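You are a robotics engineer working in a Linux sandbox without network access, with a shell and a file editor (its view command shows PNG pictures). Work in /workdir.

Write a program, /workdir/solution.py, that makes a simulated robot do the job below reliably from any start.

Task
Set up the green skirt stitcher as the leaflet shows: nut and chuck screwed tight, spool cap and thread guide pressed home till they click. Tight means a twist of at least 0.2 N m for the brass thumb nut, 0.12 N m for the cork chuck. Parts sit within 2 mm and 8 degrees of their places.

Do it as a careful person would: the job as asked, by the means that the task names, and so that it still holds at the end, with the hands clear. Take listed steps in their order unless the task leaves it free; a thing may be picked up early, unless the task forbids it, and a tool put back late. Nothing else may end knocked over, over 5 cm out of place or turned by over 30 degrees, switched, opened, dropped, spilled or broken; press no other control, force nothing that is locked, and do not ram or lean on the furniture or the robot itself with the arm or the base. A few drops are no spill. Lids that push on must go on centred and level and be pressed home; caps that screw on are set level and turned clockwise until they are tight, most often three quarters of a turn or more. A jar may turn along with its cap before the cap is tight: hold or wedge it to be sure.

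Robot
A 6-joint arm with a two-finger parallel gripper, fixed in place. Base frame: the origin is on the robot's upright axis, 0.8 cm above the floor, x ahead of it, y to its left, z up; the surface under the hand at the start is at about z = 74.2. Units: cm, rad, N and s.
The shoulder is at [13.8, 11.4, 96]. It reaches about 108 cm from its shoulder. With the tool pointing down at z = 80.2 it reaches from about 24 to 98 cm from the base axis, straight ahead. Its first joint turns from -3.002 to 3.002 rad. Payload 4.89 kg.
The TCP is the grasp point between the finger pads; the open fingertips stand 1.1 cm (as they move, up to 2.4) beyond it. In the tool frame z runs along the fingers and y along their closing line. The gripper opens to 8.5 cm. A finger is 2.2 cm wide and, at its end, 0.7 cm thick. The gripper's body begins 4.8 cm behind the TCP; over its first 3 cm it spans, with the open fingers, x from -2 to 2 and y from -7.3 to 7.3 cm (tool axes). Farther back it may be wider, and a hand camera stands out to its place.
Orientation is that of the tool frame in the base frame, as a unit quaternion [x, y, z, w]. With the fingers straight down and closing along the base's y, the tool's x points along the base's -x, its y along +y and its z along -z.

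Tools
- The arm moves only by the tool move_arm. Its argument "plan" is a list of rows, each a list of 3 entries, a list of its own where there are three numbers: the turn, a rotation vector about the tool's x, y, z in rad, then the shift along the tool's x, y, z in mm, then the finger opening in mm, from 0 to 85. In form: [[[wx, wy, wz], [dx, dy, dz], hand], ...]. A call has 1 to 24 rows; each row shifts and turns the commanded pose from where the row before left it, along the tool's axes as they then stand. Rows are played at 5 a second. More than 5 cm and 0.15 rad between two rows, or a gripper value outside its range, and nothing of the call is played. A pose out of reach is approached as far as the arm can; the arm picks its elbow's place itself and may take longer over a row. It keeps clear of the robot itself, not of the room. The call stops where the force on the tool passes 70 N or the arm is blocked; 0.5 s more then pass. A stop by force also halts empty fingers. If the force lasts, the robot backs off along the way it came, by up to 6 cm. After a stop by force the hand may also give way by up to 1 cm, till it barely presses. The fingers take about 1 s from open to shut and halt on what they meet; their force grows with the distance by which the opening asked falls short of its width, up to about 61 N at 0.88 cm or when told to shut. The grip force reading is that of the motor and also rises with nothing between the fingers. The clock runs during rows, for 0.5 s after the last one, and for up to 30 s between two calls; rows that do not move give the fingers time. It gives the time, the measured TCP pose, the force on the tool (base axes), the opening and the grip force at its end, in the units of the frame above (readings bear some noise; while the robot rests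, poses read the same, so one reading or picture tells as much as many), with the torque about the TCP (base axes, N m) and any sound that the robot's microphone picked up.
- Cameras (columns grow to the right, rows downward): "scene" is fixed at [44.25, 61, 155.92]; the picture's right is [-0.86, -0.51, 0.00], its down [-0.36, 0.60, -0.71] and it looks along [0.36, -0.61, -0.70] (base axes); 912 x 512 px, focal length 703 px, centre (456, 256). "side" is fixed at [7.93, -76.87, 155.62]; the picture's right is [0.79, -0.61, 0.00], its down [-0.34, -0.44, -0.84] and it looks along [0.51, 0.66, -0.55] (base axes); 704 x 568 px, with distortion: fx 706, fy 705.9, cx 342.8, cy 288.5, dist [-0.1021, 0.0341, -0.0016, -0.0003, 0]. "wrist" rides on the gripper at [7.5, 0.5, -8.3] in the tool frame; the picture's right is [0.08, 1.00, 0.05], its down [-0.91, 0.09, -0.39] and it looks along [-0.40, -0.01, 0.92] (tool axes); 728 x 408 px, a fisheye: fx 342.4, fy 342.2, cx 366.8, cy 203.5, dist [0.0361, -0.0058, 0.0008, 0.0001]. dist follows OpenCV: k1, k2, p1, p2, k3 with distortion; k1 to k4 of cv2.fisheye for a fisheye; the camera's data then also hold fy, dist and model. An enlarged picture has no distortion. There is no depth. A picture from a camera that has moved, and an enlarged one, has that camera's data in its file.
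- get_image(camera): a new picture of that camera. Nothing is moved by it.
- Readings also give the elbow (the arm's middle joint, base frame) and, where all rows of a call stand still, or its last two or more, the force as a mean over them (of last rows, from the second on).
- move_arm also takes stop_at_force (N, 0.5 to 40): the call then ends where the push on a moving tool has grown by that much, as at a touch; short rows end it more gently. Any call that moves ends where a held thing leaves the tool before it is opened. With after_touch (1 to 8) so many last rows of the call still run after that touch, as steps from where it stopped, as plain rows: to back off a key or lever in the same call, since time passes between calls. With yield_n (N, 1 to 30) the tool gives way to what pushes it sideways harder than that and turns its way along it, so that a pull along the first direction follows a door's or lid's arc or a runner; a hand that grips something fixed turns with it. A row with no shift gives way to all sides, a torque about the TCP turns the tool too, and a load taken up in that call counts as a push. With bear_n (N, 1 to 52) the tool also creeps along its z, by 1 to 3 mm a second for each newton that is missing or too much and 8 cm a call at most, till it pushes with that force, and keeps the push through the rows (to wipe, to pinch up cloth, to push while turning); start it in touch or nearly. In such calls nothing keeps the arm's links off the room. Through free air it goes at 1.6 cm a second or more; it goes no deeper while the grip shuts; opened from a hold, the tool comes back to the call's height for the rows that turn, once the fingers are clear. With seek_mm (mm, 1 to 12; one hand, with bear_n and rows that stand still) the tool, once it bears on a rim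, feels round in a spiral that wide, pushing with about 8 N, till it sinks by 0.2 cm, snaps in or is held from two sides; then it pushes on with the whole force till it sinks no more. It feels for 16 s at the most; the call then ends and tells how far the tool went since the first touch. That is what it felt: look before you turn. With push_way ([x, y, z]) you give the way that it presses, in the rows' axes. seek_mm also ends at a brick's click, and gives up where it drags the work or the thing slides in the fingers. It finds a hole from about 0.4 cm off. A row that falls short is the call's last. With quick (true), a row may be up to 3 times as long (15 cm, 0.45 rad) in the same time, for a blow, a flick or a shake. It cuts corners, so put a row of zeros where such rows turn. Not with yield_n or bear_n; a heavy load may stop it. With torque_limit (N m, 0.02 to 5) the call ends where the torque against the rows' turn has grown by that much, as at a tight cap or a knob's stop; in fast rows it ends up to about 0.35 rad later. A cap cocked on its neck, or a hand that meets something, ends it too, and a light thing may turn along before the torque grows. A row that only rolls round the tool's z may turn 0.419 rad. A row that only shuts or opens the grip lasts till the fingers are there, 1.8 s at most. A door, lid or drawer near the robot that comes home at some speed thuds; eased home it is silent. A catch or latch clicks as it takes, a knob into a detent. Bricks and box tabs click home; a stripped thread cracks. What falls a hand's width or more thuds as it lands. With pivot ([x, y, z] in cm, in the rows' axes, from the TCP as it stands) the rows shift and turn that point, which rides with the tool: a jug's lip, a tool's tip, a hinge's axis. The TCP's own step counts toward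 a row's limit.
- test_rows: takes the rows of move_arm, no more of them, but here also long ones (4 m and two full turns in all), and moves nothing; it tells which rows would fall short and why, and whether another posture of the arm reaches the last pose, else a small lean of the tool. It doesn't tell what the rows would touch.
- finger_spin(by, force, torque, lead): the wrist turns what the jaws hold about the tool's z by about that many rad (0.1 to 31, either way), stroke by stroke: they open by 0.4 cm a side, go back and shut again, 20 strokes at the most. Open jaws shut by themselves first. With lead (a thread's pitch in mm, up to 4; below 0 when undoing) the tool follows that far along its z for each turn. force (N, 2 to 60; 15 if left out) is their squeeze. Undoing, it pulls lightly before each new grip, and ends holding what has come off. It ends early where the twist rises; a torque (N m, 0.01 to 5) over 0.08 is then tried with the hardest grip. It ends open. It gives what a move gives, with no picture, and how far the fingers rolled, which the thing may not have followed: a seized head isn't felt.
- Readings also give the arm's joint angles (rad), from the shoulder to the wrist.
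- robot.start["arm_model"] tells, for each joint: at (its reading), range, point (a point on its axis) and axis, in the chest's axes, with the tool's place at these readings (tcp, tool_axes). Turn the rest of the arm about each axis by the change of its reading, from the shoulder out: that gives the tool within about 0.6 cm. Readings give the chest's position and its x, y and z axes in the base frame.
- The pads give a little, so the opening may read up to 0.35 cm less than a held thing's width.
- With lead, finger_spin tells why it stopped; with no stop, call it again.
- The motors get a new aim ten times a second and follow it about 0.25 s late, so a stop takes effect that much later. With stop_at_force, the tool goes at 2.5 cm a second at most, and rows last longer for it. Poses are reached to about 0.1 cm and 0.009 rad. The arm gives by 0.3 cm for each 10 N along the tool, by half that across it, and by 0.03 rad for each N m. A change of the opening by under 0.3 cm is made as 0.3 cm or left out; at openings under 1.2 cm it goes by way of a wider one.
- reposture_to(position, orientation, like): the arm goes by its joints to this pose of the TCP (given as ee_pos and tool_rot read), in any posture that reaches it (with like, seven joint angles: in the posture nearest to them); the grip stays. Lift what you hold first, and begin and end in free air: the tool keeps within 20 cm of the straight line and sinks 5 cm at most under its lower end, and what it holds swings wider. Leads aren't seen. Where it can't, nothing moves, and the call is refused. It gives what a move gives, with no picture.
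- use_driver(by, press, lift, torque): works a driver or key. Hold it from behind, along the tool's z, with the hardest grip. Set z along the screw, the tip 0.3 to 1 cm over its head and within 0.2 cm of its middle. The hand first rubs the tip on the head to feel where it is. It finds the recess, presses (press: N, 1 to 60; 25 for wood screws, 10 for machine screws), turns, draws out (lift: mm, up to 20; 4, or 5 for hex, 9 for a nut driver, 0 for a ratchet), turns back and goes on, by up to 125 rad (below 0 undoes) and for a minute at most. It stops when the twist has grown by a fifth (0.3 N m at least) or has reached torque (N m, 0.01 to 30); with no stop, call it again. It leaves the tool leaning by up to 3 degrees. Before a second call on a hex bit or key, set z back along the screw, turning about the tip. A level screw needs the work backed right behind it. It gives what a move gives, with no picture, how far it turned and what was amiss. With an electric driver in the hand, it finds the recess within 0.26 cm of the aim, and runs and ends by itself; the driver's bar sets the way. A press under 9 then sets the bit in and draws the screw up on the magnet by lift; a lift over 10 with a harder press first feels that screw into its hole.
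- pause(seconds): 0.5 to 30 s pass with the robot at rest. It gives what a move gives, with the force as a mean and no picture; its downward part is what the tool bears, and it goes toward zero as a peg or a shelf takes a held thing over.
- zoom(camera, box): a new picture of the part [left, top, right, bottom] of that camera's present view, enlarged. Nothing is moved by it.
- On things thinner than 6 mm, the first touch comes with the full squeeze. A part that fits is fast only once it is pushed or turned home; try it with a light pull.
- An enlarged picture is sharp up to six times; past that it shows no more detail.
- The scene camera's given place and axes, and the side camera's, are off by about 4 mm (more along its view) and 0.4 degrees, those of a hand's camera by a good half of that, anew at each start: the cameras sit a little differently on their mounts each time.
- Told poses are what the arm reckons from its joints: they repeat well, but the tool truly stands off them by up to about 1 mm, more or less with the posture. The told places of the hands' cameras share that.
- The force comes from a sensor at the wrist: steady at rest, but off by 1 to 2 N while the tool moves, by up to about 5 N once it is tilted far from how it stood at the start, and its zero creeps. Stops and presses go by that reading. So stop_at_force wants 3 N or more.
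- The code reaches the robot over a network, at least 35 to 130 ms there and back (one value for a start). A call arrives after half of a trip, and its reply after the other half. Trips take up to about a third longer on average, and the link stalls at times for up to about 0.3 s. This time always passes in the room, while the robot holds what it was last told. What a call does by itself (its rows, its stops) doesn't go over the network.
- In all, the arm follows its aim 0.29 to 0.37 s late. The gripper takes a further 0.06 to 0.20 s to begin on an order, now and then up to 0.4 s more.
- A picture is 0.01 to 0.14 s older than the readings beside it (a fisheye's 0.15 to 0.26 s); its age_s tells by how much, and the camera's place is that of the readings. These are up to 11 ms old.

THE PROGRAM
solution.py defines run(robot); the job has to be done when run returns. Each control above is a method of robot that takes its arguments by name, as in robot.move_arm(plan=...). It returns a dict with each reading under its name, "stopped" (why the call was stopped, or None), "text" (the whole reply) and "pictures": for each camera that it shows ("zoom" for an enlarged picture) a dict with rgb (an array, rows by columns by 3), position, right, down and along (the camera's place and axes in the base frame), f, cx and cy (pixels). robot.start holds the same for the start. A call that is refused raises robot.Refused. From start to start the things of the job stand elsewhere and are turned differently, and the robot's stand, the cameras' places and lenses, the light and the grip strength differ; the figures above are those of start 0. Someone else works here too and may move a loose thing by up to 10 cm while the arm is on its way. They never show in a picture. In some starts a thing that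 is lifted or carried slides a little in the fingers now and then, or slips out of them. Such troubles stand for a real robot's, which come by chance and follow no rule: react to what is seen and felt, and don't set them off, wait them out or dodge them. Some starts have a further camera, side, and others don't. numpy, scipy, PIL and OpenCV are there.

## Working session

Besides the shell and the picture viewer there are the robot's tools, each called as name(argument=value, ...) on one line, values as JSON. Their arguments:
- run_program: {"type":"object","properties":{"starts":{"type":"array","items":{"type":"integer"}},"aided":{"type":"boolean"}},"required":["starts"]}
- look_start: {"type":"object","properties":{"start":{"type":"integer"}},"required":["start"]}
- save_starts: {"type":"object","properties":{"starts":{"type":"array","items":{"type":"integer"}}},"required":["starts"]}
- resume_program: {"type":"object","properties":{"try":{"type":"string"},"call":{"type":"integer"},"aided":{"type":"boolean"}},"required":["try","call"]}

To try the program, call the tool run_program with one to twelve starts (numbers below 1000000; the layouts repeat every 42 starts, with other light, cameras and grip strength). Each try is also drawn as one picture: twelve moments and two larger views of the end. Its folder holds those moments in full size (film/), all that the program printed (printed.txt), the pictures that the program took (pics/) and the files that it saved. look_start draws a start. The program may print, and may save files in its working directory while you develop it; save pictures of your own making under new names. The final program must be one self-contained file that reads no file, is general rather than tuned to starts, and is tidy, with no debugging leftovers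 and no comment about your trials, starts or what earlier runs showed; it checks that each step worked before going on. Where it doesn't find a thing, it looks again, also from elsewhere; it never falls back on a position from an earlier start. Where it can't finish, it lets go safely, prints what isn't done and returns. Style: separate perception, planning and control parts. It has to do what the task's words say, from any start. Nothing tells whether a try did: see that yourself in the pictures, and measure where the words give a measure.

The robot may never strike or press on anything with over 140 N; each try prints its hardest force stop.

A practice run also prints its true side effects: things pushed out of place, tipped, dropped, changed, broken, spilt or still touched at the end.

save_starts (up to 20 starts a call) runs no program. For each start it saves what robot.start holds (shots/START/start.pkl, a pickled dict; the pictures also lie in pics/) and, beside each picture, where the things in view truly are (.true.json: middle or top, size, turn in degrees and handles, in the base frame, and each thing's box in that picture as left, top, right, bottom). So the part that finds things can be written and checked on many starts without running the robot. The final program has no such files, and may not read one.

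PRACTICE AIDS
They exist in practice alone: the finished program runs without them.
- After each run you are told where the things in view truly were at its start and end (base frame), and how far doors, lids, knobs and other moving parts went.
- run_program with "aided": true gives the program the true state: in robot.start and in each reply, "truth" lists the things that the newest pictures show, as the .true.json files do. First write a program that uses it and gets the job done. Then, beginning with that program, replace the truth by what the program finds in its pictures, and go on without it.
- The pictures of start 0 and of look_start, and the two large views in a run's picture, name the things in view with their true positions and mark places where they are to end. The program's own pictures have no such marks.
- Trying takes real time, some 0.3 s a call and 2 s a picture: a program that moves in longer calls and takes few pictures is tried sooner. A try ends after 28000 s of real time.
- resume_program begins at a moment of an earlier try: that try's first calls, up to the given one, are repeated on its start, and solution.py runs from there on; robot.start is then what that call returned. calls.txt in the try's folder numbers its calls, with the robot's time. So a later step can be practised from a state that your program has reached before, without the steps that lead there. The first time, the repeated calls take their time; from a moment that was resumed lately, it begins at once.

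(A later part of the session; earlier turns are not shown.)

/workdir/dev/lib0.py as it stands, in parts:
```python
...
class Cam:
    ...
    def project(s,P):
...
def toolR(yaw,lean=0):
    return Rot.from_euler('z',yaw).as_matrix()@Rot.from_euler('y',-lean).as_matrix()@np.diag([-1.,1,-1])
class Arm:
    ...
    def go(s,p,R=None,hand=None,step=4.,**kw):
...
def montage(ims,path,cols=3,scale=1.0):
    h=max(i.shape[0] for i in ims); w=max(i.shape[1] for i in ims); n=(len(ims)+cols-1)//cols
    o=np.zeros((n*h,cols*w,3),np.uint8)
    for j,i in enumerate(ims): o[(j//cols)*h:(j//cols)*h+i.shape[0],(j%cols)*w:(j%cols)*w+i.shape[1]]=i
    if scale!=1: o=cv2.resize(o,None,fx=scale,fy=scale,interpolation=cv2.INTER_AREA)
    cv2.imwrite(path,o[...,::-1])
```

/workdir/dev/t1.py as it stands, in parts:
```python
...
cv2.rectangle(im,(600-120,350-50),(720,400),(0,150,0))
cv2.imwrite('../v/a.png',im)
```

View /workdir/v/a.png

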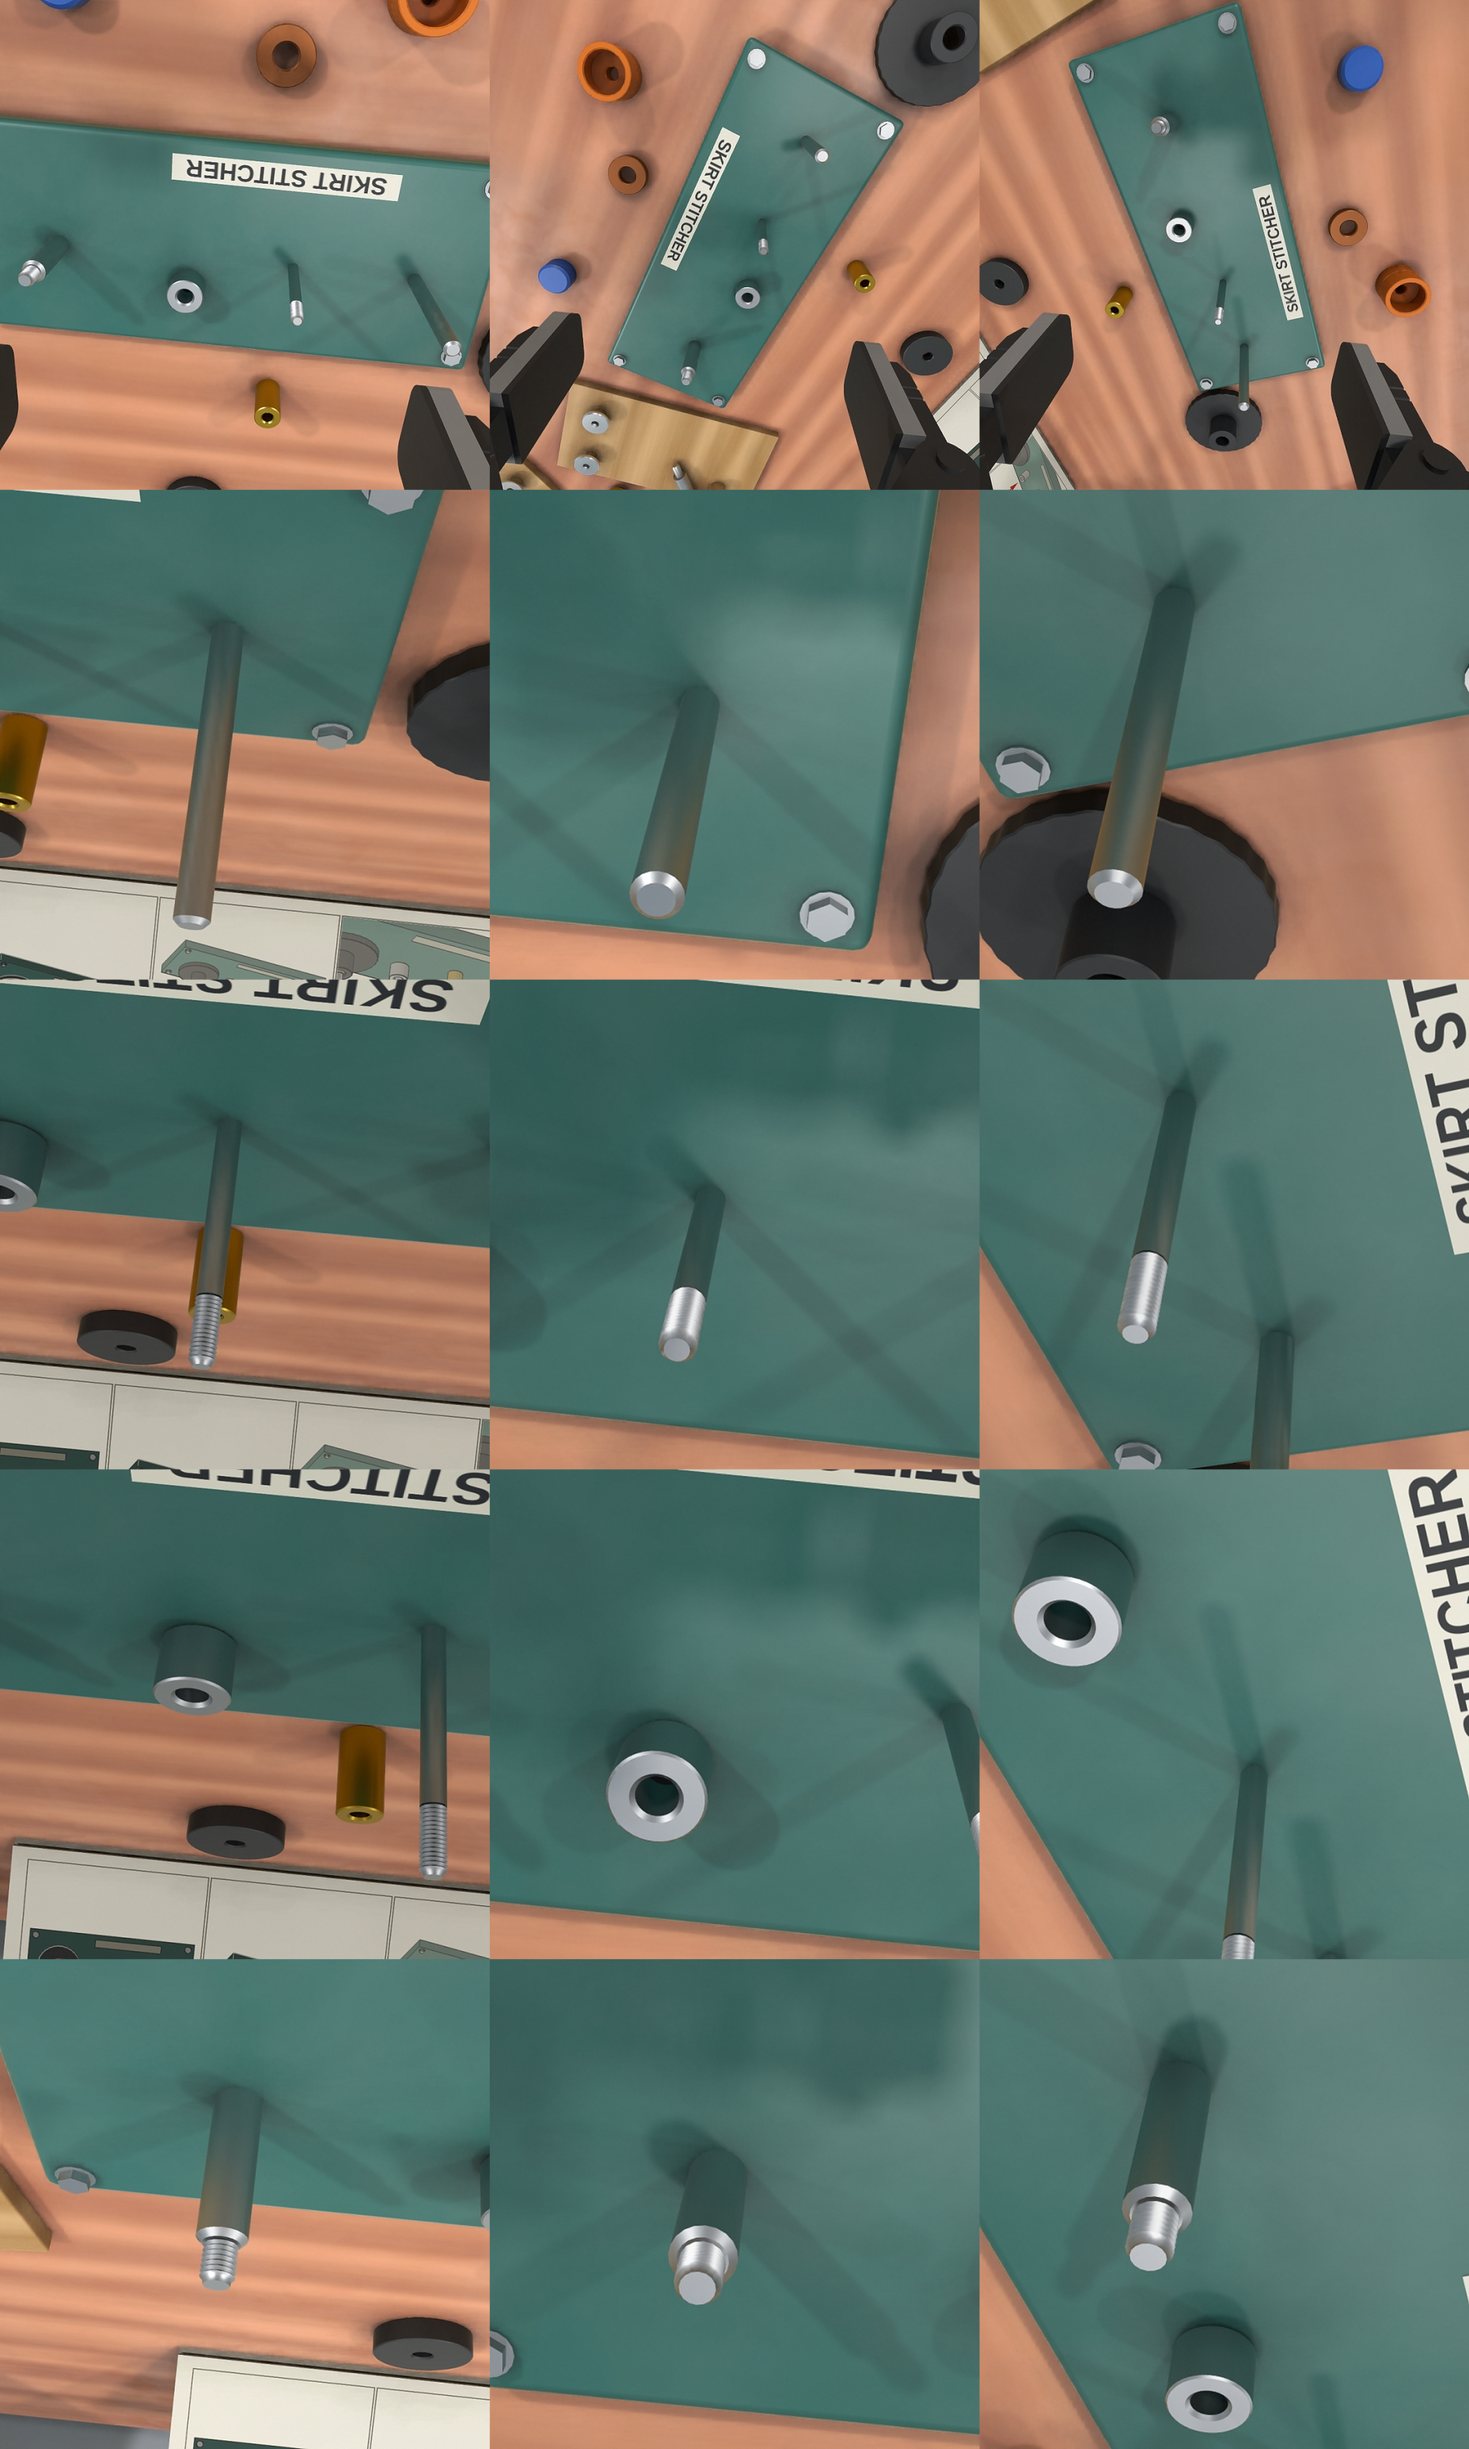

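View /workdir/v/b.png

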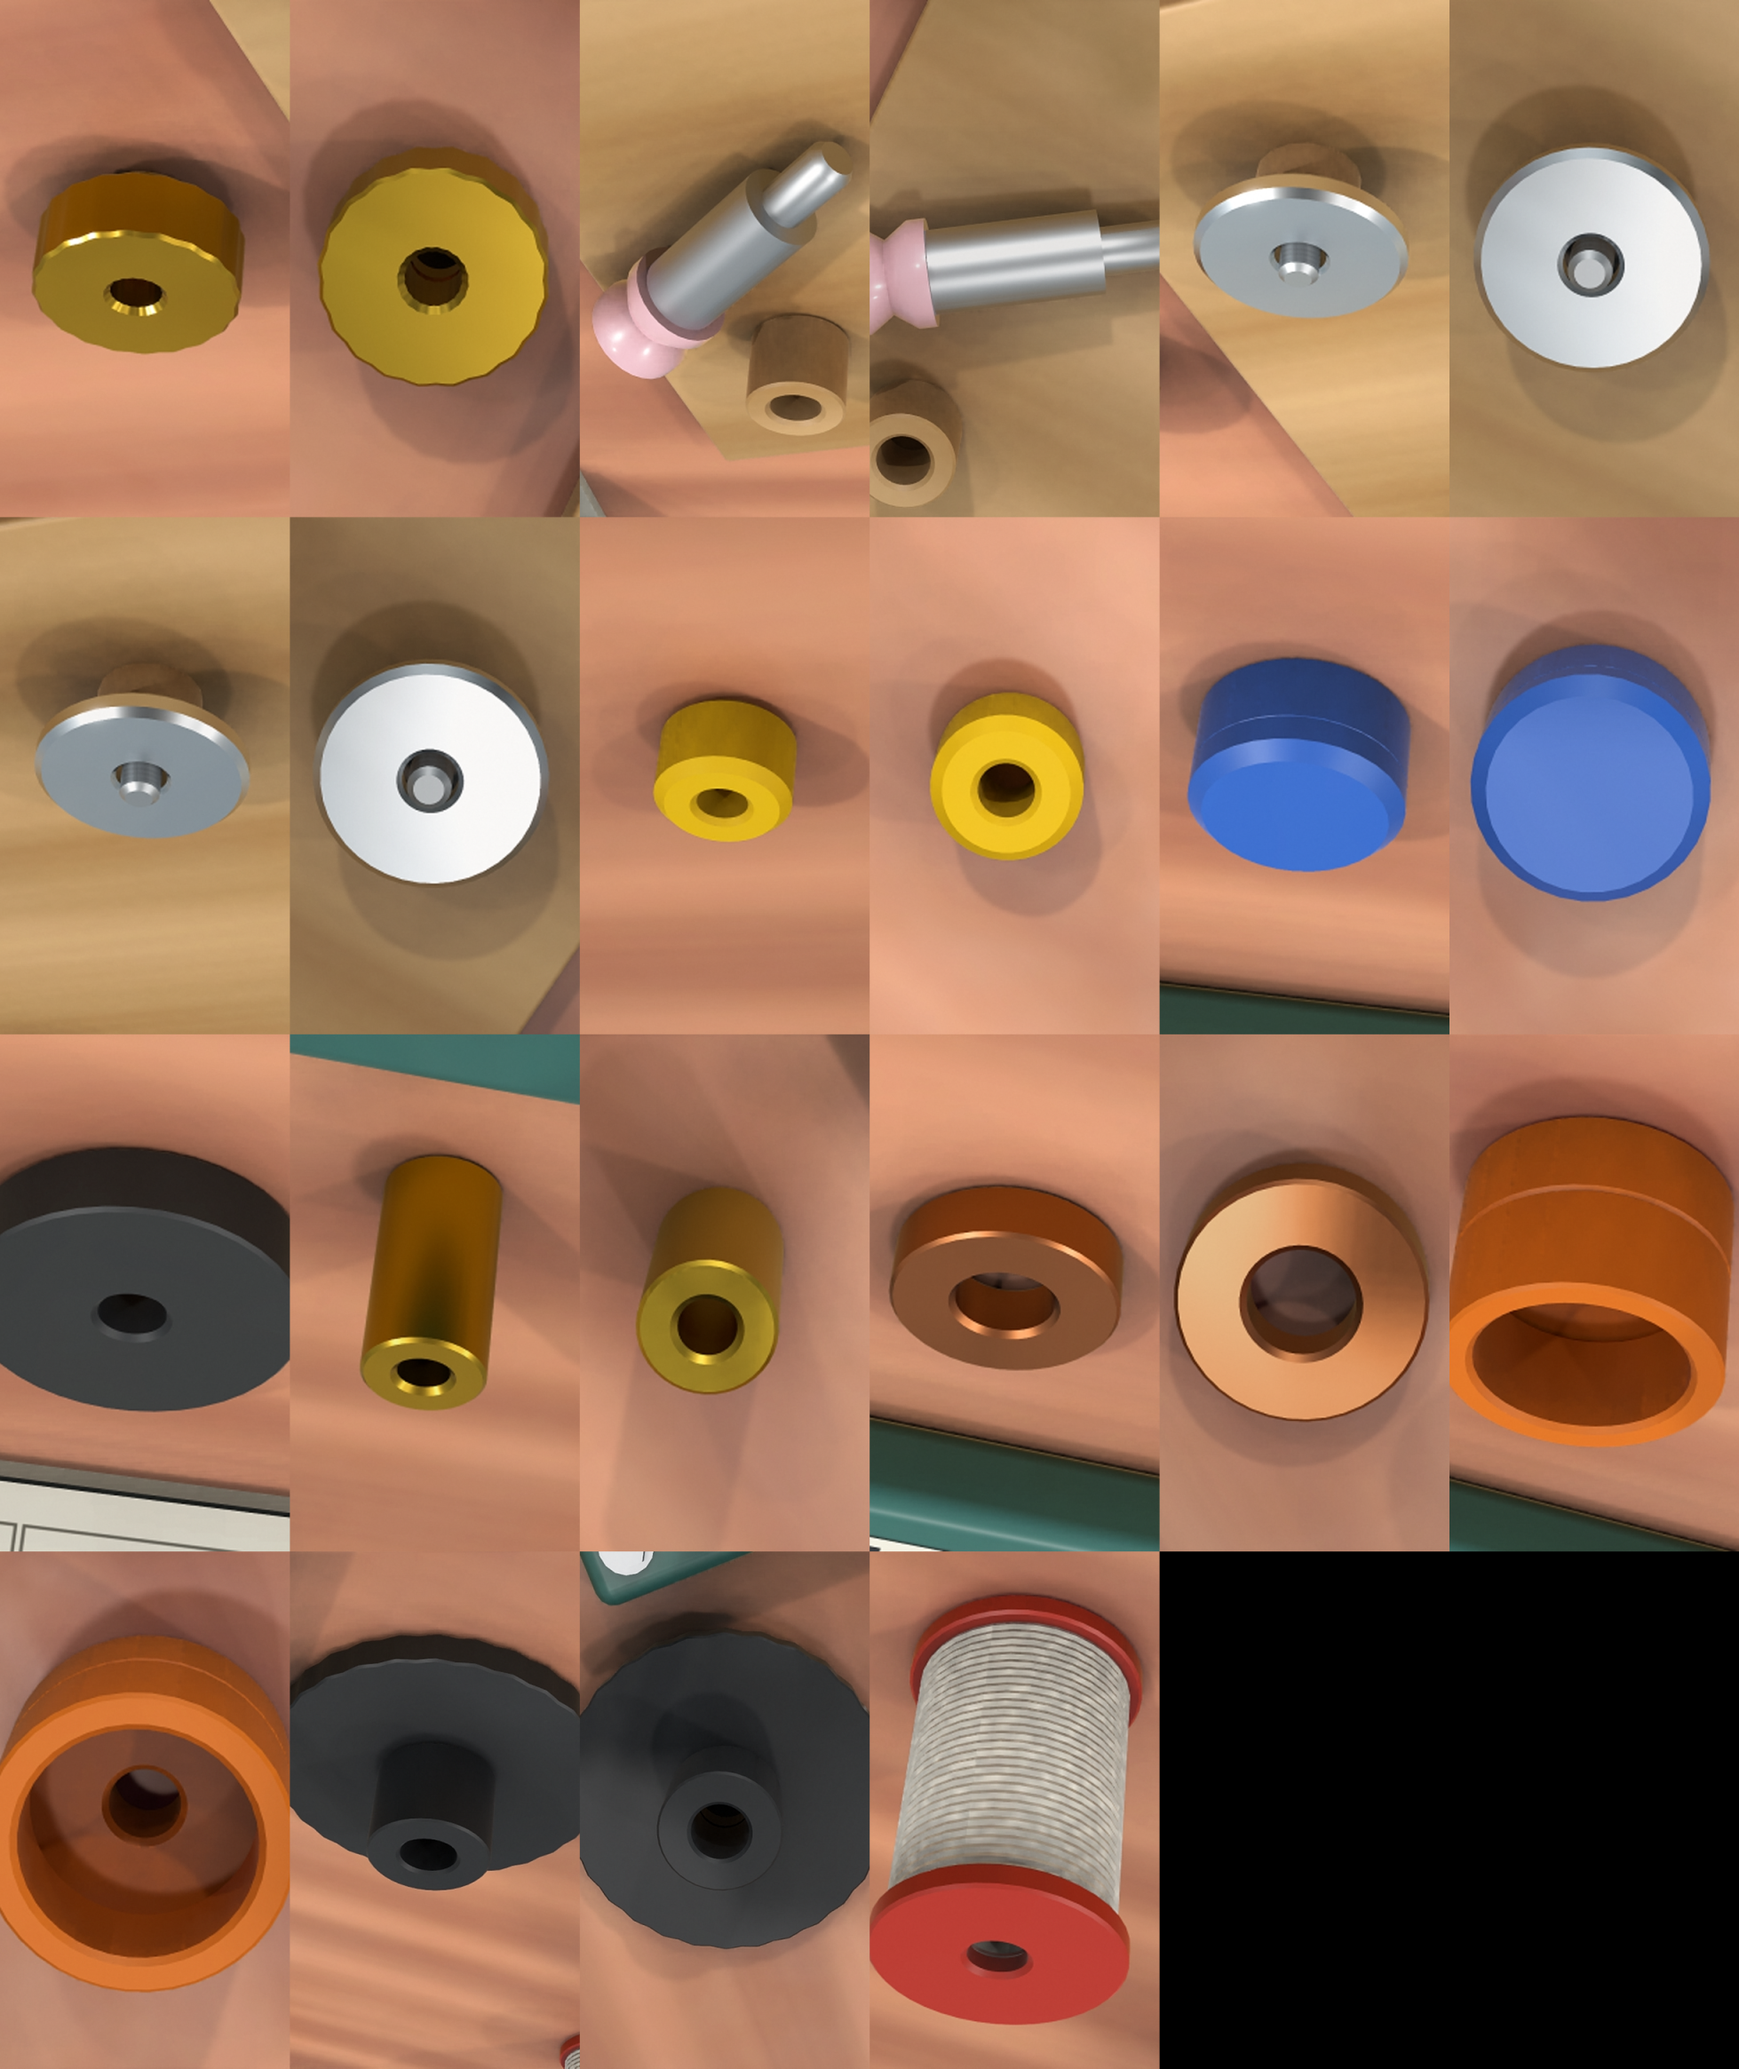

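```bash
cd /workdir/dev; cat > t2.py <<'EOF'
from lib0 import *
L=pickle.load(open('../runs/003_start0/log.pkl','rb'))
C=[Cam(l['pic']) for l in L[:3]+L[4:16]]
k=728/494.67
def ray(x,y):
    j=int(x//494.67)+3*int(y//494.8); c=C[j]; u=(x%494.67)*k; v=(y%494.8)*k
    d=c.R@np.array([(u-c.cx)/c.fx,(v-c.cy)/c.fy,1]); return c.pos,d/np.linalg.norm(d)
def tri(pts):
    A=0;b=0;rs=[ray(*p) for p in pts]
    for o,d in rs: M=np.eye(3)-np.outer(d,d); A=A+M;b=b+M@o
    P=np.linalg.solve(A,b); return P,[round(float(np.linalg.norm(np.cross(P-o,d))),2) for o,d in rs]
F={'b--':[(764,59),(1326,366)],'b-+':[(895,131),(1218,387),(836,928),(335,746)],'b+-':[(625,364),(1240,22)],'b++':[(725,405),(1096,73),(75,2204)],
'l--':[(731,128),(1316,320),(407,176)],'l-+':[(747,137),(1301,323),(402,203)],'l++':[(682,273),(1265,191),(174,181)],'l+-':[(668,267),(1283,186),(174,154)],
'pin':[(830,157),(1256,411),(457,353),(193,935),(663,908),(1124,903)],'pinfoot':[(230,633),(706,708),(1187,602)],
'stud':[(771,253),(1230,325),(300,323),(205,1378),(684,1363),(1147,1347)],'sock':[(755,300),(1191,232),(187,299),(194,1712),(663,1814),(1078,1637)],
'spin':[(694,383),(1169,128),(27,282),(219,2307),(704,2311),(1160,2280)],'spinsh':[(224,2262),(710,2275),(1169,2232)]}
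P={n:tri(p) for n,p in F.items()}
c=np.mean([P[n][0] for n in P if n[0]=='b'],0); u=P['b+-'][0]+P['b++'][0]-P['b--'][0]-P['b-+'][0]; u[2]=0;u/=np.linalg.norm(u); v=np.cross([0,0,1],u)
print(c,np.arctan2(u[1],u[0]))
for n,(p,e) in P.items(): print(n,round((p-c)@u,2),round((p-c)@v,2),round(p[2],2),e)
EOF
python3 t2.py
cat > c2.py <<'EOF'
def run(robot):
    arm=Arm(robot)
    R=toolR(0); p=np.array([57.,5,85])
    def show(tag):
        r=arm.r; print(tag,(arm.p-p).round(3),Rot.from_matrix(R.T@arm.R).as_rotvec().round(4),r['wrist_force'],r['wrist_torque'],r['gripper_width'],r['gripper_force'],r['stopped'],r['time'])
    for i in range(6): arm.go(p,R); show('corr')
    for i in range(4): arm.r=robot.move_arm(plan=[[[0,0,0],[0,0,0],85]]); show('zero')
    for i in range(4): arm.r=robot.move_arm(plan=[[[0,0,0],[0.3,0,0],85]]); show('0.3x')
    for i in range(4): arm.r=robot.move_arm(plan=[[[0,0,0],[0,0,3],85]]); show('3z')
    for i in range(4): arm.r=robot.move_arm(plan=[[[0,0,0],[0,0,20*(-1)**i],85]]); show('20z')
    arm.r=robot.pause(seconds=1); show('pause')
    r=robot.get_image(camera='wrist'); print(r['text'],list(r))
    for w in [0,15,30,45,65,85]:
        arm.go([57,5,77.5],R,hand=w); arm.r=robot.move_arm(plan=[[[0,0,0],[0,0,0],w]])
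        arm.go([57,5,74.5],R,step=0.13,stop_at_force=4); print(w,arm.p); show('touch')
        if w==0: print(arm.r['text'])
        arm.r=robot.pause(seconds=0.5); show('pause')
        arm.r=robot.move_arm(plan=[[[0,0,0],[0,0,0],w]]); show('zero')
        arm.go([57,5,77.5],R)
    from PIL import Image
    arm.go([70,20,92],R)
    log=[]
    for yaw,w in [(0.535,85),(0.535+1.57,85),(0.535+1.57,30),(0.535-1.57,30)]:
        arm.go([62,30,112],toolR(yaw)@np.eye(3),hand=w)
        Rr=Rot.from_rotvec(np.array([-0.86,-0.51,0])*-0.7).as_matrix()@toolR(yaw)
        arm.go([62,30,112],Rr,hand=w); arm.r=robot.pause(seconds=1)
        log.append(dict(pic=robot.get_image(camera='scene')['pictures']['scene'],w=robot.get_image(camera='wrist')['pictures']['wrist'],p=arm.p,R=arm.R))
        arm.go([62,30,112],toolR(yaw))
        if w==30: arm.go([62,30,112],toolR(0.5))
    pickle.dump(log,open('log.pkl','wb'))
EOF
cat lib0.py c2.py > ../solution.py
```

```text
[79.48612743  5.95794675 75.69891688] -1.7548660431949448
b-- -13.89 -5.08 75.55 [0.1, 0.1]
b-+ -13.85 5.08 75.77 [0.14, 0.2, 0.11, 0.18]
b+- 13.91 -5.05 75.56 [0.1, 0.1]
b++ 13.83 5.05 75.91 [0.19, 0.06, 0.17]
l-- -8.99 -5.2 75.36 [0.09, 0.11, 0.09]
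l-+ -8.95 -3.87 75.47 [0.13, 0.07, 0.08]
l++ 3.0 -3.86 75.55 [0.17, 0.13, 0.06]
l+- 3.03 -5.19 75.51 [0.07, 0.1, 0.08]
pin -10.76 0.53 82.88 [0.18, 0.13, 0.14, 0.12, 0.08, 0.16]
pinfoot -10.78 0.5 75.54 [0.08, 0.16, 0.12]
stud -3.97 0.52 81.71 [0.18, 0.12, 0.12, 0.06, 0.06, 0.13]
sock 1.81 2.2 77.14 [0.21, 0.08, 0.06, 0.09, 0.06, 0.11]
spin 9.23 0.59 80.27 [0.31, 0.02, 0.07, 0.23, 0.15, 0.13]
spinsh 9.38 0.51 79.39 [0.06, 0.14, 0.11]
```

run_program(starts=[0])

```text
start 0: the program ran to its end; ended at 114 s after 87 calls; force stops 0; side effects: none; picture: runs/004_start0/film.png
truly, at the start (base frame, cm): spool seat middle [99.3, 1.6, 74.7], turned -141.0 degrees; thread spool middle [103.0, 34.1, 76.9], turned -14.0 degrees; brass pillar middle [90.0, 7.7, 75.7], turned 135.0 degrees; tension disc middle [70.8, -15.2, 76.2], turned 77.0 degrees; tension disc middle [70.7, -21.6, 76.2], turned -101.0 degrees; tension buffer middle [57.6, -14.8, 74.8], turned 166.0 degrees; bronze ring middle [69.6, 10.2, 74.6], turned 180.0 degrees; hand wheel middle [88.5, 25.0, 75.7], turned 179.0 degrees; spool cap middle [65.0, -0.4, 74.9], turned 60.0 degrees; brass thumb nut middle [74.6, -27.6, 74.9], turned -14.0 degrees; thread guide middle [81.4, -21.8, 75.8], turned 123.0 degrees; cork chuck middle [67.5, 17.1, 75.5], turned -127.0 degrees; yellow disc middle [57.5, -23.7, 76.1], turned 46.0 degrees; steel washer middle [62.7, -28.7, 76.1], turned 46.0 degrees; peg board middle [63.2, -29.1, 75.4], turned -134.0 degrees; red disc middle [67.9, -33.7, 76.1], turned 46.0 degrees
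truly, at the end (base frame, cm): spool seat middle [99.3, 1.6, 74.7], turned -141.0 degrees; thread spool middle [103.0, 34.1, 76.9], turned -14.0 degrees; brass pillar middle [90.0, 7.7, 75.7], turned 135.0 degrees; tension disc middle [70.8, -15.2, 76.2], turned 77.0 degrees; tension disc middle [70.7, -21.6, 76.2], turned -101.0 degrees; tension buffer middle [57.6, -14.8, 74.8], turned 166.0 degrees; bronze ring middle [69.6, 10.2, 74.6], turned 180.0 degrees; hand wheel middle [88.5, 25.0, 75.7], turned 179.0 degrees; spool cap middle [65.0, -0.4, 74.9], turned 60.0 degrees; brass thumb nut middle [74.6, -27.6, 74.9], turned -14.0 degrees; thread guide middle [81.4, -21.8, 75.8], turned 123.0 degrees; cork chuck middle [67.5, 17.1, 75.5], turned -127.0 degrees; orange wheel middle [79.6, 45.8, 76.0], turned -137.0 degrees
5
zero [ 0.05  0.05 -8.45] [-0.004  0.     0.006] [0.1, 0.2, 0.6] [-0.02, -0.05, 0.01] 0.0 47.8 None 30.4
15 [57.03  5.01 76.6 ]
touch [ 0.03  0.01 -8.4 ] [ 0.     0.008 -0.004] [0.1, -0.2, 0.4] [0.03, -0.02, 0.02] 1.47 0.1 stopped in row 9: the force on the tool changed by as much as was asked; the commanded pose now lies on the row's line, as far along as the tool got 36.2
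pause [ 0.03  0.   -8.4 ] [ 0.     0.008 -0.004] [0.0, -0.1, 0.2] [0.01, -0.02, 0.01] 1.47 0.2 None 37.4
zero [ 0.04  0.   -8.4 ] [ 0.     0.008 -0.004] [0.3, -0.2, 0.2] [0.01, 0.03, 0.01] 1.47 0.0 None 38.3
30 [57.01  5.   76.53]
touch [ 0.01  0.   -8.47] [-0.004  0.    -0.004] [-0.4, -0.4, 0.7] [0.06, -0.06, 0.02] 3.0 0.1 stopped in row 10: the force on the tool changed by as much as was asked; the commanded pose now lies on the row's line, as far along as the tool got 44.3
pause [ 0.01  0.   -8.47] [-0.004  0.    -0.004] [-0.1, -0.4, 0.6] [0.05, -0.03, 0.01] 3.0 0.0 None 45.4
zero [ 0.01  0.   -8.47] [-0.004  0.    -0.004] [-0.3, -0.3, 0.4] [0.04, -0.05, 0.0] 3.0 0.1 None 46.3
45 [57.03  4.99 76.36]
touch [ 0.03 -0.01 -8.64] [ 0.008  0.002 -0.004] [0.1, 0.2, 0.4] [-0.02, -0.04, 0.02] 4.47 0.1 stopped in row 11: the force on the tool changed by as much as was asked; the commanded pose now lies on the row's line, as far along as the tool got 52.5
pause [ 0.03 -0.01 -8.64] [ 0.008  0.002 -0.004] [0.0, 0.1, 0.3] [0.0, -0.04, 0.01] 4.47 0.1 None 53.7
zero [ 0.03 -0.01 -8.64] [ 0.008  0.002 -0.004] [0.0, 0.2, 0.5] [-0.01, -0.04, 0.01] 4.47 0.1 None 54.6
65 [57.    5.01 75.93]
touch [ 0.    0.01 -9.07] [ 0.008  0.002 -0.004] [0.1, 0.1, 0.6] [0.0, -0.04, 0.02] 6.49 0.0 stopped in row 14: the force on the tool changed by as much as was asked; the commanded pose now lies on the row's line, as far along as the tool got 61.5
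pause [ 0.    0.02 -9.06] [ 0.008  0.002 -0.004] [0.0, 0.0, 0.7] [0.0, -0.01, 0.02] 6.49 0.1 None 62.5
zero [ 0.    0.02 -9.06] [ 0.008  0.002 -0.004] [-0.1, 0.1, 0.6] [0.0, -0.04, 0.03] 6.49 0.0 None 63.4
85 [57.04  4.99 75.29]
touch [ 0.04 -0.01 -9.71] [ 0.    -0.004  0.006] [0.1, 0.2, 1.0] [-0.01, 0.0, 0.03] 8.48 0.3 stopped in row 20: the force on the tool changed by as much as was asked; the commanded pose now lies on the row's line, as far along as the tool got 71.4
pause [ 0.04  0.   -9.71] [ 0.002 -0.004  0.006] [0.4, 0.0, 0.9] [0.01, 0.05, 0.02] 8.48 0.2 None 72.5
zero [ 0.05  0.   -9.71] [ 0.002 -0.004  0.006] [0.3, 0.0, 1.2] [0.03, 0.03, 0.03] 8.48 0.2 None 73.4
```

```bash
cd /workdir; head -42 runs/004_start0/printed.txt | cut -c1-250; cd dev; cat > t3.py <<'EOF'
from lib0 import *
L=pickle.load(open('../runs/004_start0/log.pkl','rb'))
ims=[]
for l in L:
    c=Cam(l['pic']); R=l['R'];p=l['p']
    view=(p-c.pos); k=0 if abs(view@R[:,0])<abs(view@R[:,1]) else 1
    Z,X=np.meshgrid(np.arange(-26,4,0.06),np.arange(-15,15,0.06),indexing='ij')
    uv=c.project(p+X[...,None]*R[:,k]+Z[...,None]*R[:,2]).astype(np.float32)
    im=cv2.remap(c.rgb,uv[...,0],uv[...,1],cv2.INTER_LINEAR); im=(255*(im/255)**0.6).astype(np.uint8)
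    for g in range(-15,16,5): cv2.line(im,(int((g+15)/.06),0),(int((g+15)/.06),500),(255,255,0)); cv2.putText(im,'xy'[k]+str(g),(int((g+15)/.06),490),0,0.4,(255,0,0))
    for g in range(-25,4,5): cv2.line(im,(0,int((g+26)/.06)),(500,int((g+26)/.06)),(255,255,0)); cv2.putText(im,str(g),(0,int((g+26)/.06)),0,0.4,(255,0,0))
    ims.append(im)
montage(ims[:3],'../v/a.png',3)
EOF
python3 t3.py
```

```text
corr [-0.01  0.02 -0.02] [ 0.002  0.    -0.002] [0.2, -0.4, 0.4] [0.05, 0.01, 0.02] 8.53 0.1 None 2.3
corr [ 0.   -0.01  0.  ] [ 0.     0.    -0.002] [-0.2, -0.2, 0.5] [0.03, -0.03, 0.02] 8.53 0.2 None 3.2
corr [ 0.   -0.01  0.  ] [0.    0.    0.008] [0.0, -0.2, 0.3] [0.05, -0.03, 0.02] 8.53 0.1 None 4.1
corr [ 0.   -0.01  0.01] [ 0.     0.    -0.002] [0.1, -0.1, 0.3] [0.0, 0.0, 0.02] 8.53 0.0 None 5.0
corr [ 0.   -0.01  0.01] [ 0.     0.    -0.002] [0.0, 0.0, 0.2] [0.0, -0.03, 0.03] 8.53 0.1 None 6.0
corr [ 0.   -0.01  0.01] [ 0.     0.    -0.002] [0.1, -0.2, 0.3] [0.02, 0.0, 0.02] 8.53 0.1 None 6.9
zero [ 0.   -0.01  0.01] [ 0.     0.    -0.002] [0.1, -0.2, 0.4] [0.03, -0.01, 0.02] 8.53 0.2 None 7.8
zero [ 0.   -0.01  0.01] [ 0.     0.    -0.002] [0.0, -0.1, 0.3] [0.01, -0.03, 0.02] 8.53 0.0 None 8.7
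zero [ 0.   -0.01  0.01] [ 0.     0.    -0.002] [0.1, 0.1, 0.4] [-0.01, -0.01, 0.02] 8.53 0.0 None 9.6
zero [ 0.   -0.01  0.01] [ 0.     0.    -0.002] [0.3, 0.0, 0.4] [-0.01, 0.03, 0.02] 8.53 0.1 None 10.5
0.3x [ 0.   -0.01  0.  ] [ 0.     0.    -0.002] [0.1, -0.1, 0.5] [0.01, -0.01, 0.03] 8.53 0.0 None 11.4
0.3x [ 0.   -0.01  0.  ] [ 0.     0.    -0.002] [0.0, 0.0, 0.6] [-0.01, -0.03, 0.02] 8.53 0.0 None 12.4
0.3x [ 0.   -0.01  0.  ] [ 0.     0.    -0.002] [0.1, 0.0, 0.4] [0.01, -0.01, 0.03] 8.53 0.1 None 13.3
0.3x [-0.04  0.06  0.02] [ 0.     0.    -0.002] [-0.1, -0.1, 0.3] [0.02, -0.04, 0.0] 8.53 0.1 None 14.2
3z [-0.15  0.   -0.3 ] [ 0.     0.    -0.002] [0.1, -0.1, 1.0] [0.05, -0.01, 0.03] 8.53 0.1 None 15.1
3z [-0.15  0.01 -0.59] [ 0.     0.    -0.002] [-0.2, 0.2, 0.5] [0.0, -0.04, 0.01] 8.53 0.0 None 16.1
3z [-0.14  0.02 -0.91] [ 0.     0.    -0.002] [-0.2, -0.2, 0.6] [0.03, -0.04, 0.02] 8.53 0.1 None 17.0
3z [-0.15  0.01 -1.21] [ 0.     0.    -0.002] [0.0, 0.3, 0.8] [-0.03, -0.01, -0.02] 8.53 0.1 None 17.9
20z [-0.08  0.05 -3.26] [ 0.     0.    -0.002] [0.2, 0.3, 0.9] [-0.04, 0.0, -0.01] 8.53 0.1 None 18.8
20z [-0.07  0.05 -1.22] [ 0.     0.    -0.002] [0.3, 0.1, -0.4] [-0.03, 0.03, 0.01] 8.53 0.1 None 19.7
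20z [-0.13 -0.02 -3.21] [ 0.     0.    -0.002] [0.2, 0.1, 0.9] [-0.01, 0.01, 0.04] 8.53 0.0 None 20.6
20z [-0.11  0.01 -1.21] [ 0.     0.    -0.002] [0.2, -0.2, -0.3] [0.05, 0.03, -0.01] 8.53 0.1 None 21.6
pause [-0.1   0.01 -1.23] [ 0.     0.    -0.002] [0.1, -0.4, -0.2] [0.06, 0.01, -0.02] 8.53 0.1 None 23.1
taken ['stopped', 'text', 'taken', 'pictures']
0 [57.05  5.05 76.54]
touch [ 0.05  0.05 -8.46] [-0.004  0.     0.006] [0.0, 0.1, 0.6] [-0.01, -0.05, 0.02] 0.0 48.3 stopped in row 10: the force on the tool changed by as much as was asked; the commanded pose now lies on the row's line, as far along as the tool got 28.4
time: 28.4
ee_pos: [57.05, 5.05, 76.54]
tool_rot: [0.003, 1.0, 0.002, 0.0]
wrist_force: [0.0, 0.1, 0.6]
wrist_torque: [-0.01, -0.05, 0.02]
gripper_width: 0.0
gripper_force: 48.3
joint angles: [-0.168, 0.459, 0.0, 2.128, 2.587, 1.566, -0.164]
elbow: [24.69, -2.51, 134.1]
joints allow a turn about the tool's z of: [3.142, -2.793]
chest position: [0.0, 0.01, 96.0]
chest axes: [[1.0, 0.0, 0.0], [0.0, 1.0, 0.0], [0.0, 0.0, 1.0]]
stopped in row 10: the force on the tool changed by as much as was asked; the commanded pose now lies on the row's line, as far along as the tool got
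pause [ 0.04  0.05 -8.45] [-0.004  0.     0.006] [0.1, 0.2, 0.7] [-0.03, -0.03, 0.02] 0.0 48.4 None 29.5
zero [ 0.05  0.05 -8.45] [-0.004  0.     0.006] [0.1, 0.2, 0.6] [-0.02, -0.05, 0.01] 0.0 47.8 None 30.4
15 [57.03  5.01 76.6 ]
```

View /workdir/v/a.png

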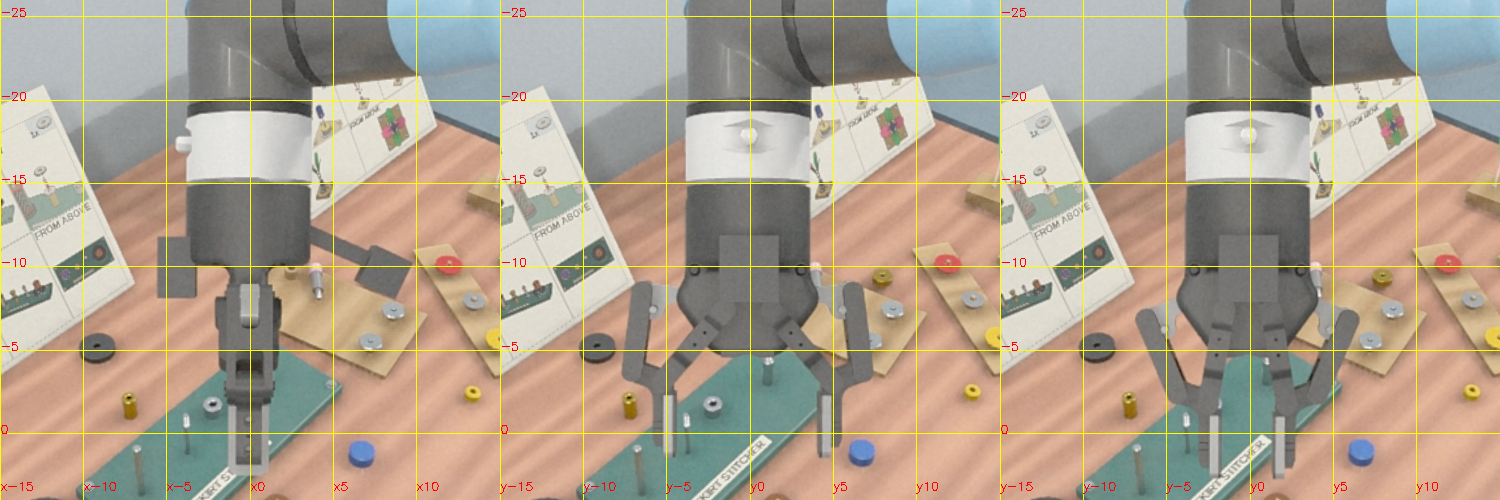

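```bash
cd /workdir/dev; cat > core0.py <<'EOF'
import cv2
import numpy as np
from scipy.spatial.transform import Rotation
UP = np.array([0.0, 0.0, 1.0])

def unit(v):
    v = np.asarray(v, float)
    return v / np.maximum(np.linalg.norm(v, axis=-1, keepdims=True), 1e-12)

def turn(vector):
    return Rotation.from_rotvec(vector).as_matrix()

def frame_about(axis):
    side = unit(np.cross([0.0, 1.0, 0.0] if abs(axis[2]) > 0.9 else UP, axis))
    return np.column_stack([side, np.cross(axis, side), axis])

class View:
    def __init__(self, picture, mount=np.zeros(6)):
        self.rgb = picture["rgb"]
        self.told_eye = np.array(picture["position"], float)
        axes = np.column_stack([picture[k] for k in ("right", "down", "along")])
        self.told_axes = Rotation.from_matrix(axes).as_matrix()
        self.focal = np.array([picture["f"], picture.get("fy", picture["f"])], float)
        self.centre = np.array([picture["cx"], picture["cy"]], float) - 0.5
        self.eye, self.axes = self.mounted(mount)
        self.tone = np.log(cv2.GaussianBlur(self.rgb.astype(np.float32), (0, 0), 0.9) + 25.0)
    def mounted(self, mount):
        return self.told_eye + self.told_axes @ mount[:3], self.told_axes @ turn(mount[3:])
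    def project(self, points, mount=None):
        eye, axes = (self.eye, self.axes) if mount is None else self.mounted(mount)
        local = (np.asarray(points, float) - eye) @ axes
        return local[..., :2] / np.maximum(local[..., 2:], 1e-3) * self.focal + self.centre
    def inside(self,px,m=3):
        return (px>=m).all(-1)&(px<np.array(self.rgb.shape[1::-1])-m).all(-1)

def sample(image, px):
    px = np.asarray(px, np.float32)
    return cv2.remap(image, px[..., 0], px[..., 1], cv2.INTER_LINEAR, borderMode=cv2.BORDER_REPLICATE)

def edge_candidates(view, px, normals, reach):
    steps = np.arange(-reach - 2, reach + 3)
    along = normals[:, ::-1] * [-1, 1]
    line = px[:, None] + steps[:, None] * normals[:, None]
    left, mid, right = (sample(view.tone, line + k * along[:, None]) for k in (-1.5, 0, 1.5))
    mean = (left + mid + right) / 3
    across = np.linalg.norm(mean[:, 2:] - mean[:, :-2], axis=-1) / 2
    slant = np.linalg.norm(right - left, axis=-1)[:, 2:-2] / 3
    a, b, c = across[:, :-2], across[:, 1:-1], across[:, 2:]
    peak = (b > a) & (b >= c) & (slant < 0.5 * b) & view.inside(px)[:, None]
    offsets = steps[2:-2] + np.where(peak, 0.5 * (a - c) / np.minimum(a - 2 * b + c, -1e-9), 0)
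    return offsets, peak * b ** 2 / (b ** 2 + 0.03 ** 2)

class Shape:
    CELL=0.01
    def __init__(self, outline):
        self.outline = np.array(outline, float)
        self.radius, self.height = self.outline.max(0)
        mask = np.zeros((int(self.height / self.CELL) + 5, int(self.radius / self.CELL) + 3), np.uint8)
        cv2.fillPoly(mask, [np.round(self.outline / self.CELL + [0, 2]).astype(np.int32)], 1)
        self.mask = cv2.erode(mask, np.ones((3, 3))) > 0
    def contains(self, P):
        r = np.minimum(np.hypot(P[..., 0], P[..., 1]) / self.CELL + 0.5, self.mask.shape[1] - 1)
        z = np.clip(P[..., 2] / self.CELL + 2.5, 0, self.mask.shape[0] - 1)
        return self.mask[z.astype(int), r.astype(int)]
    def contour(self, eye, spacing=0.1):
        rows=[]
        o=self.outline
        for i,(r,z) in enumerate(o):
            j=(i+1)%len(o)
            if r>0:
                n=int(np.clip(2*np.pi*r/spacing,20,72))
                rows+=[(i,j,0,a,1) for a in np.arange(n)*2*np.pi/n]
            dr,dz=o[j]-o[i]
            if dz>1e-3 and r>0:
                c=(r+dr/dz*(eye[2]-z))/max(np.hypot(*eye[:2]),1e-6)
                if abs(c)<1:
                    n=int(np.ceil(dz/spacing))
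                    rows+=[(i,j,(k+.5)/n,np.arctan2(eye[1],eye[0])+s*np.arccos(c),0) for k in range(n) for s in(-1,1)]
        rows=np.array(rows); P,T=self.pts(o,rows)
        t=np.r_[0.02,0.04,np.arange(0.07,np.hypot(2*self.radius,self.height),0.08)]
        vis=~self.contains(P[:,None]+t[:,None]*unit(eye-P)[:,None]).any(1)
        return rows[vis]
    @staticmethod
    def pts(o,rows):
        i,j=rows[:,0].astype(int),rows[:,1].astype(int); f=rows[:,2:3]; a=rows[:,3]
        rz=o[i]*(1-f)+o[j]*f; d=o[j]-o[i]
        P=np.c_[rz[:,0]*np.cos(a),rz[:,0]*np.sin(a),rz[:,1]]
        T=np.where(rows[:,4:5]>0,np.c_[-np.sin(a),np.cos(a),0*a],unit(np.c_[d[:,0]*np.cos(a),d[:,0]*np.sin(a),d[:,1]]))
        return P,T

def align(views, make, x, sigma, reaches=(12,6,3,2), x0=None):
    x=np.array(x,float); x0=x.copy() if x0 is None else x0; sigma=np.array(sigma,float)
    for reach in reaches:
        f=make(x); base=f(x)
        N=[unit((q-p)[:,::-1]*[-1,1]) for p,q in base]
        c=[edge_candidates(v,p,n,2*reach) for v,(p,q),n in zip(views,base,N)]
        off=np.concatenate([a for a,b in c]); st=np.concatenate([b for a,b in c]); N=np.concatenate(N)
        P0=np.concatenate([p for p,q in base])
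        J=np.stack([((np.concatenate([p for p,q in f(x+1e-3*sigma*e)])-P0)*N).sum(1)/1e-3 for e in np.eye(len(x))],1)
        d=np.zeros(len(x))
        for w in np.geomspace(reach,reach/2,6):
            r=off-(J@d)[:,None]; W=st*np.exp(-0.5*(r/w)**2); k=W.argmax(1); i=np.arange(len(k))
            W=W[i,k]/w**2
            d=np.linalg.solve((J.T*W)@J+np.eye(len(x)),(J.T*W)@off[i,k]-(x-x0)/sigma)
        x=x+d*sigma
    return x,(W*w*w).mean(),np.sqrt((W*r[i,k]**2).sum()/W.sum())
def draw(view,px,col=(0,255,0)):
    im=view.rgb.copy()
    for p in px: cv2.circle(im,(int(p[0]*8),int(p[1]*8)),8,col,-1,cv2.LINE_AA,3)
    return im
EOF
cat > t4.py <<'EOF'
from lib0 import montage,pickle
from core0 import *
L=pickle.load(open('../runs/003_start0/log.pkl','rb'))
V=[View(l['pic']) for l in L[:16]]
par=dict(x=79.486,y=5.958,z=75.55,yaw=-1.7549,m0=0,m1=0,m2=0,m3=0,m4=0,m5=0,
 lu0=-8.97,lu1=3.02,lv0=-5.2,lv1=-3.87,bu=13.87,bv=5.06,br=0.65,bz=0.1,
 pu=-10.77,pv=.52,ph=7.35,pr=.4,pc=.13,pr2=.27,su=-3.97,sv=.52,sh=6.18,sr=.3,st=4.8,sr2=.19,sc=.12,ku=1.81,kv=2.2,kh=1.6,kr=1.,ki=.45,ki2=.55,kc=.1,wu=9.3,wv=.52,wh=4.75,wr=.6,ws=3.8,wt=.4,wr2=.29,wc=.12)
K=list(par); sig=[.004 if k in('m3','m4','m5') else 0.02 if k=='yaw' else .3 if k in 'x y z m0 m1 m2'.split() else .05 for k in K]
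def solids(g):
    S=[((g['pu'],g['pv']),[(0,0),(g['pr'],0),(g['pr'],g['ph']-g['pc']),(g['pr2'],g['ph']),(0,g['ph'])]),
    ((g['su'],g['sv']),[(0,0),(g['sr'],0),(g['sr'],g['st']),(g['sr'],g['sh']-g['sc']),(g['sr2'],g['sh']),(0,g['sh'])]),
    ((g['ku'],g['kv']),[(g['ki'],0),(g['kr'],0),(g['kr'],g['kh']-.05),(g['kr']-.05,g['kh']),(g['ki2'],g['kh']),(g['ki'],g['kh']-g['kc'])]),
    ((g['wu'],g['wv']),[(0,0),(g['wr'],0),(g['wr'],g['ws']),(g['wt'],g['ws']+.15),(g['wt'],g['wh']-g['wc']),(g['wr2'],g['wh']),(0,g['wh'])])]
    return [(np.r_[p,0],np.array(o,float)) for p,o in S]
def flat(g):
    c=np.array([[g['lu0'],g['lv0'],0.01],[g['lu1'],g['lv0'],0.01],[g['lu1'],g['lv1'],0.01],[g['lu0'],g['lv1'],0.01]])
    P=[];T=[]
    for i,n in enumerate([40,10,40,10]):
        f=np.linspace(.1,.9,n)[:,None]; P.append(c[i]*(1-f)+c[(i+1)%4]*f); T.append(np.tile(unit(c[(i+1)%4]-c[i]),(n,1)))
    a=np.arange(24)*np.pi/12
    for s in(-1,1):
        for t in(-1,1):
            P.append(np.c_[s*g['bu']+g['br']*np.cos(a),t*g['bv']+g['br']*np.sin(a),0*a+g['bz']]);T.append(np.c_[-np.sin(a),np.cos(a),0*a])
    return np.concatenate(P),np.concatenate(T)
def make(x):
    g=dict(zip(K,x)); R=turn([0,0,x[3]])
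    rows=[[Shape(o).contour((v.eye-x[:3])@R-p) for p,o in solids(g)] for v in V]
    def f(x):
        g=dict(zip(K,x)); R=turn([0,0,x[3]]); out=[]; F=flat(g); S=solids(g)
        for v,rs in zip(V,rows):
            PT=[F]+[(Shape.pts(o,r)[0]+p,Shape.pts(o,r)[1]) for (p,o),r in zip(S,rs)]
            P=np.concatenate([a for a,b in PT]);T=np.concatenate([b for a,b in PT])
            out.append((v.project(P@R.T+x[:3],x[4:10]),v.project((P+.01*T)@R.T+x[:3],x[4:10])))
        return out
    return f
x0=np.array(list(par.values()),float)
s1=np.array(sig); s1[10:]=1e-4
x,sc,rms=align(V,make,x0,s1,(25,16,10))
x,sc,rms=align(V,make,x,sig,(8,6,4,3,2,2),x0)
print(sc,rms,{k:round(float(v),4 if k[0]=='m' else 3) for k,v in zip(K,x)})
np.save('mount0.npy',x[4:10])
o=make(x)(x)
montage([draw(V[i],o[i][0]) for i in(1,5,7,11,13,15)],'../v/a.png',3,0.75)
EOF
python3 t4.py
```

```text
0.292704116241029 0.6623982175952884 {'x': 79.554, 'y': 5.974, 'z': 75.876, 'yaw': -1.755, 'm0': 0.1074, 'm1': 0.2388, 'm2': -0.7055, 'm3': 0.0016, 'm4': -0.0006, 'm5': 0.0003, 'lu0': -9.084, 'lu1': 3.034, 'lv0': -5.335, 'lv1': -3.925, 'bu': 14.009, 'bv': 5.144, 'br': 0.605, 'bz': 0.121, 'pu': -10.834, 'pv': 0.484, 'ph': 7.395, 'pr': 0.4, 'pc': 0.079, 'pr2': 0.401, 'su': -4.041, 'sv': 0.507, 'sh': 6.249, 'sr': 0.301, 'st': 4.673, 'sr2': 0.202, 'sc': 0.152, 'ku': 1.793, 'kv': 2.241, 'kh': 1.596, 'kr': 1.008, 'ki': 0.438, 'ki2': 0.534, 'kc': 0.116, 'wu': 9.288, 'wv': 0.535, 'wh': 4.885, 'wr': 0.604, 'ws': 3.735, 'wt': 0.398, 'wr2': 0.302, 'wc': 0.168}
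```

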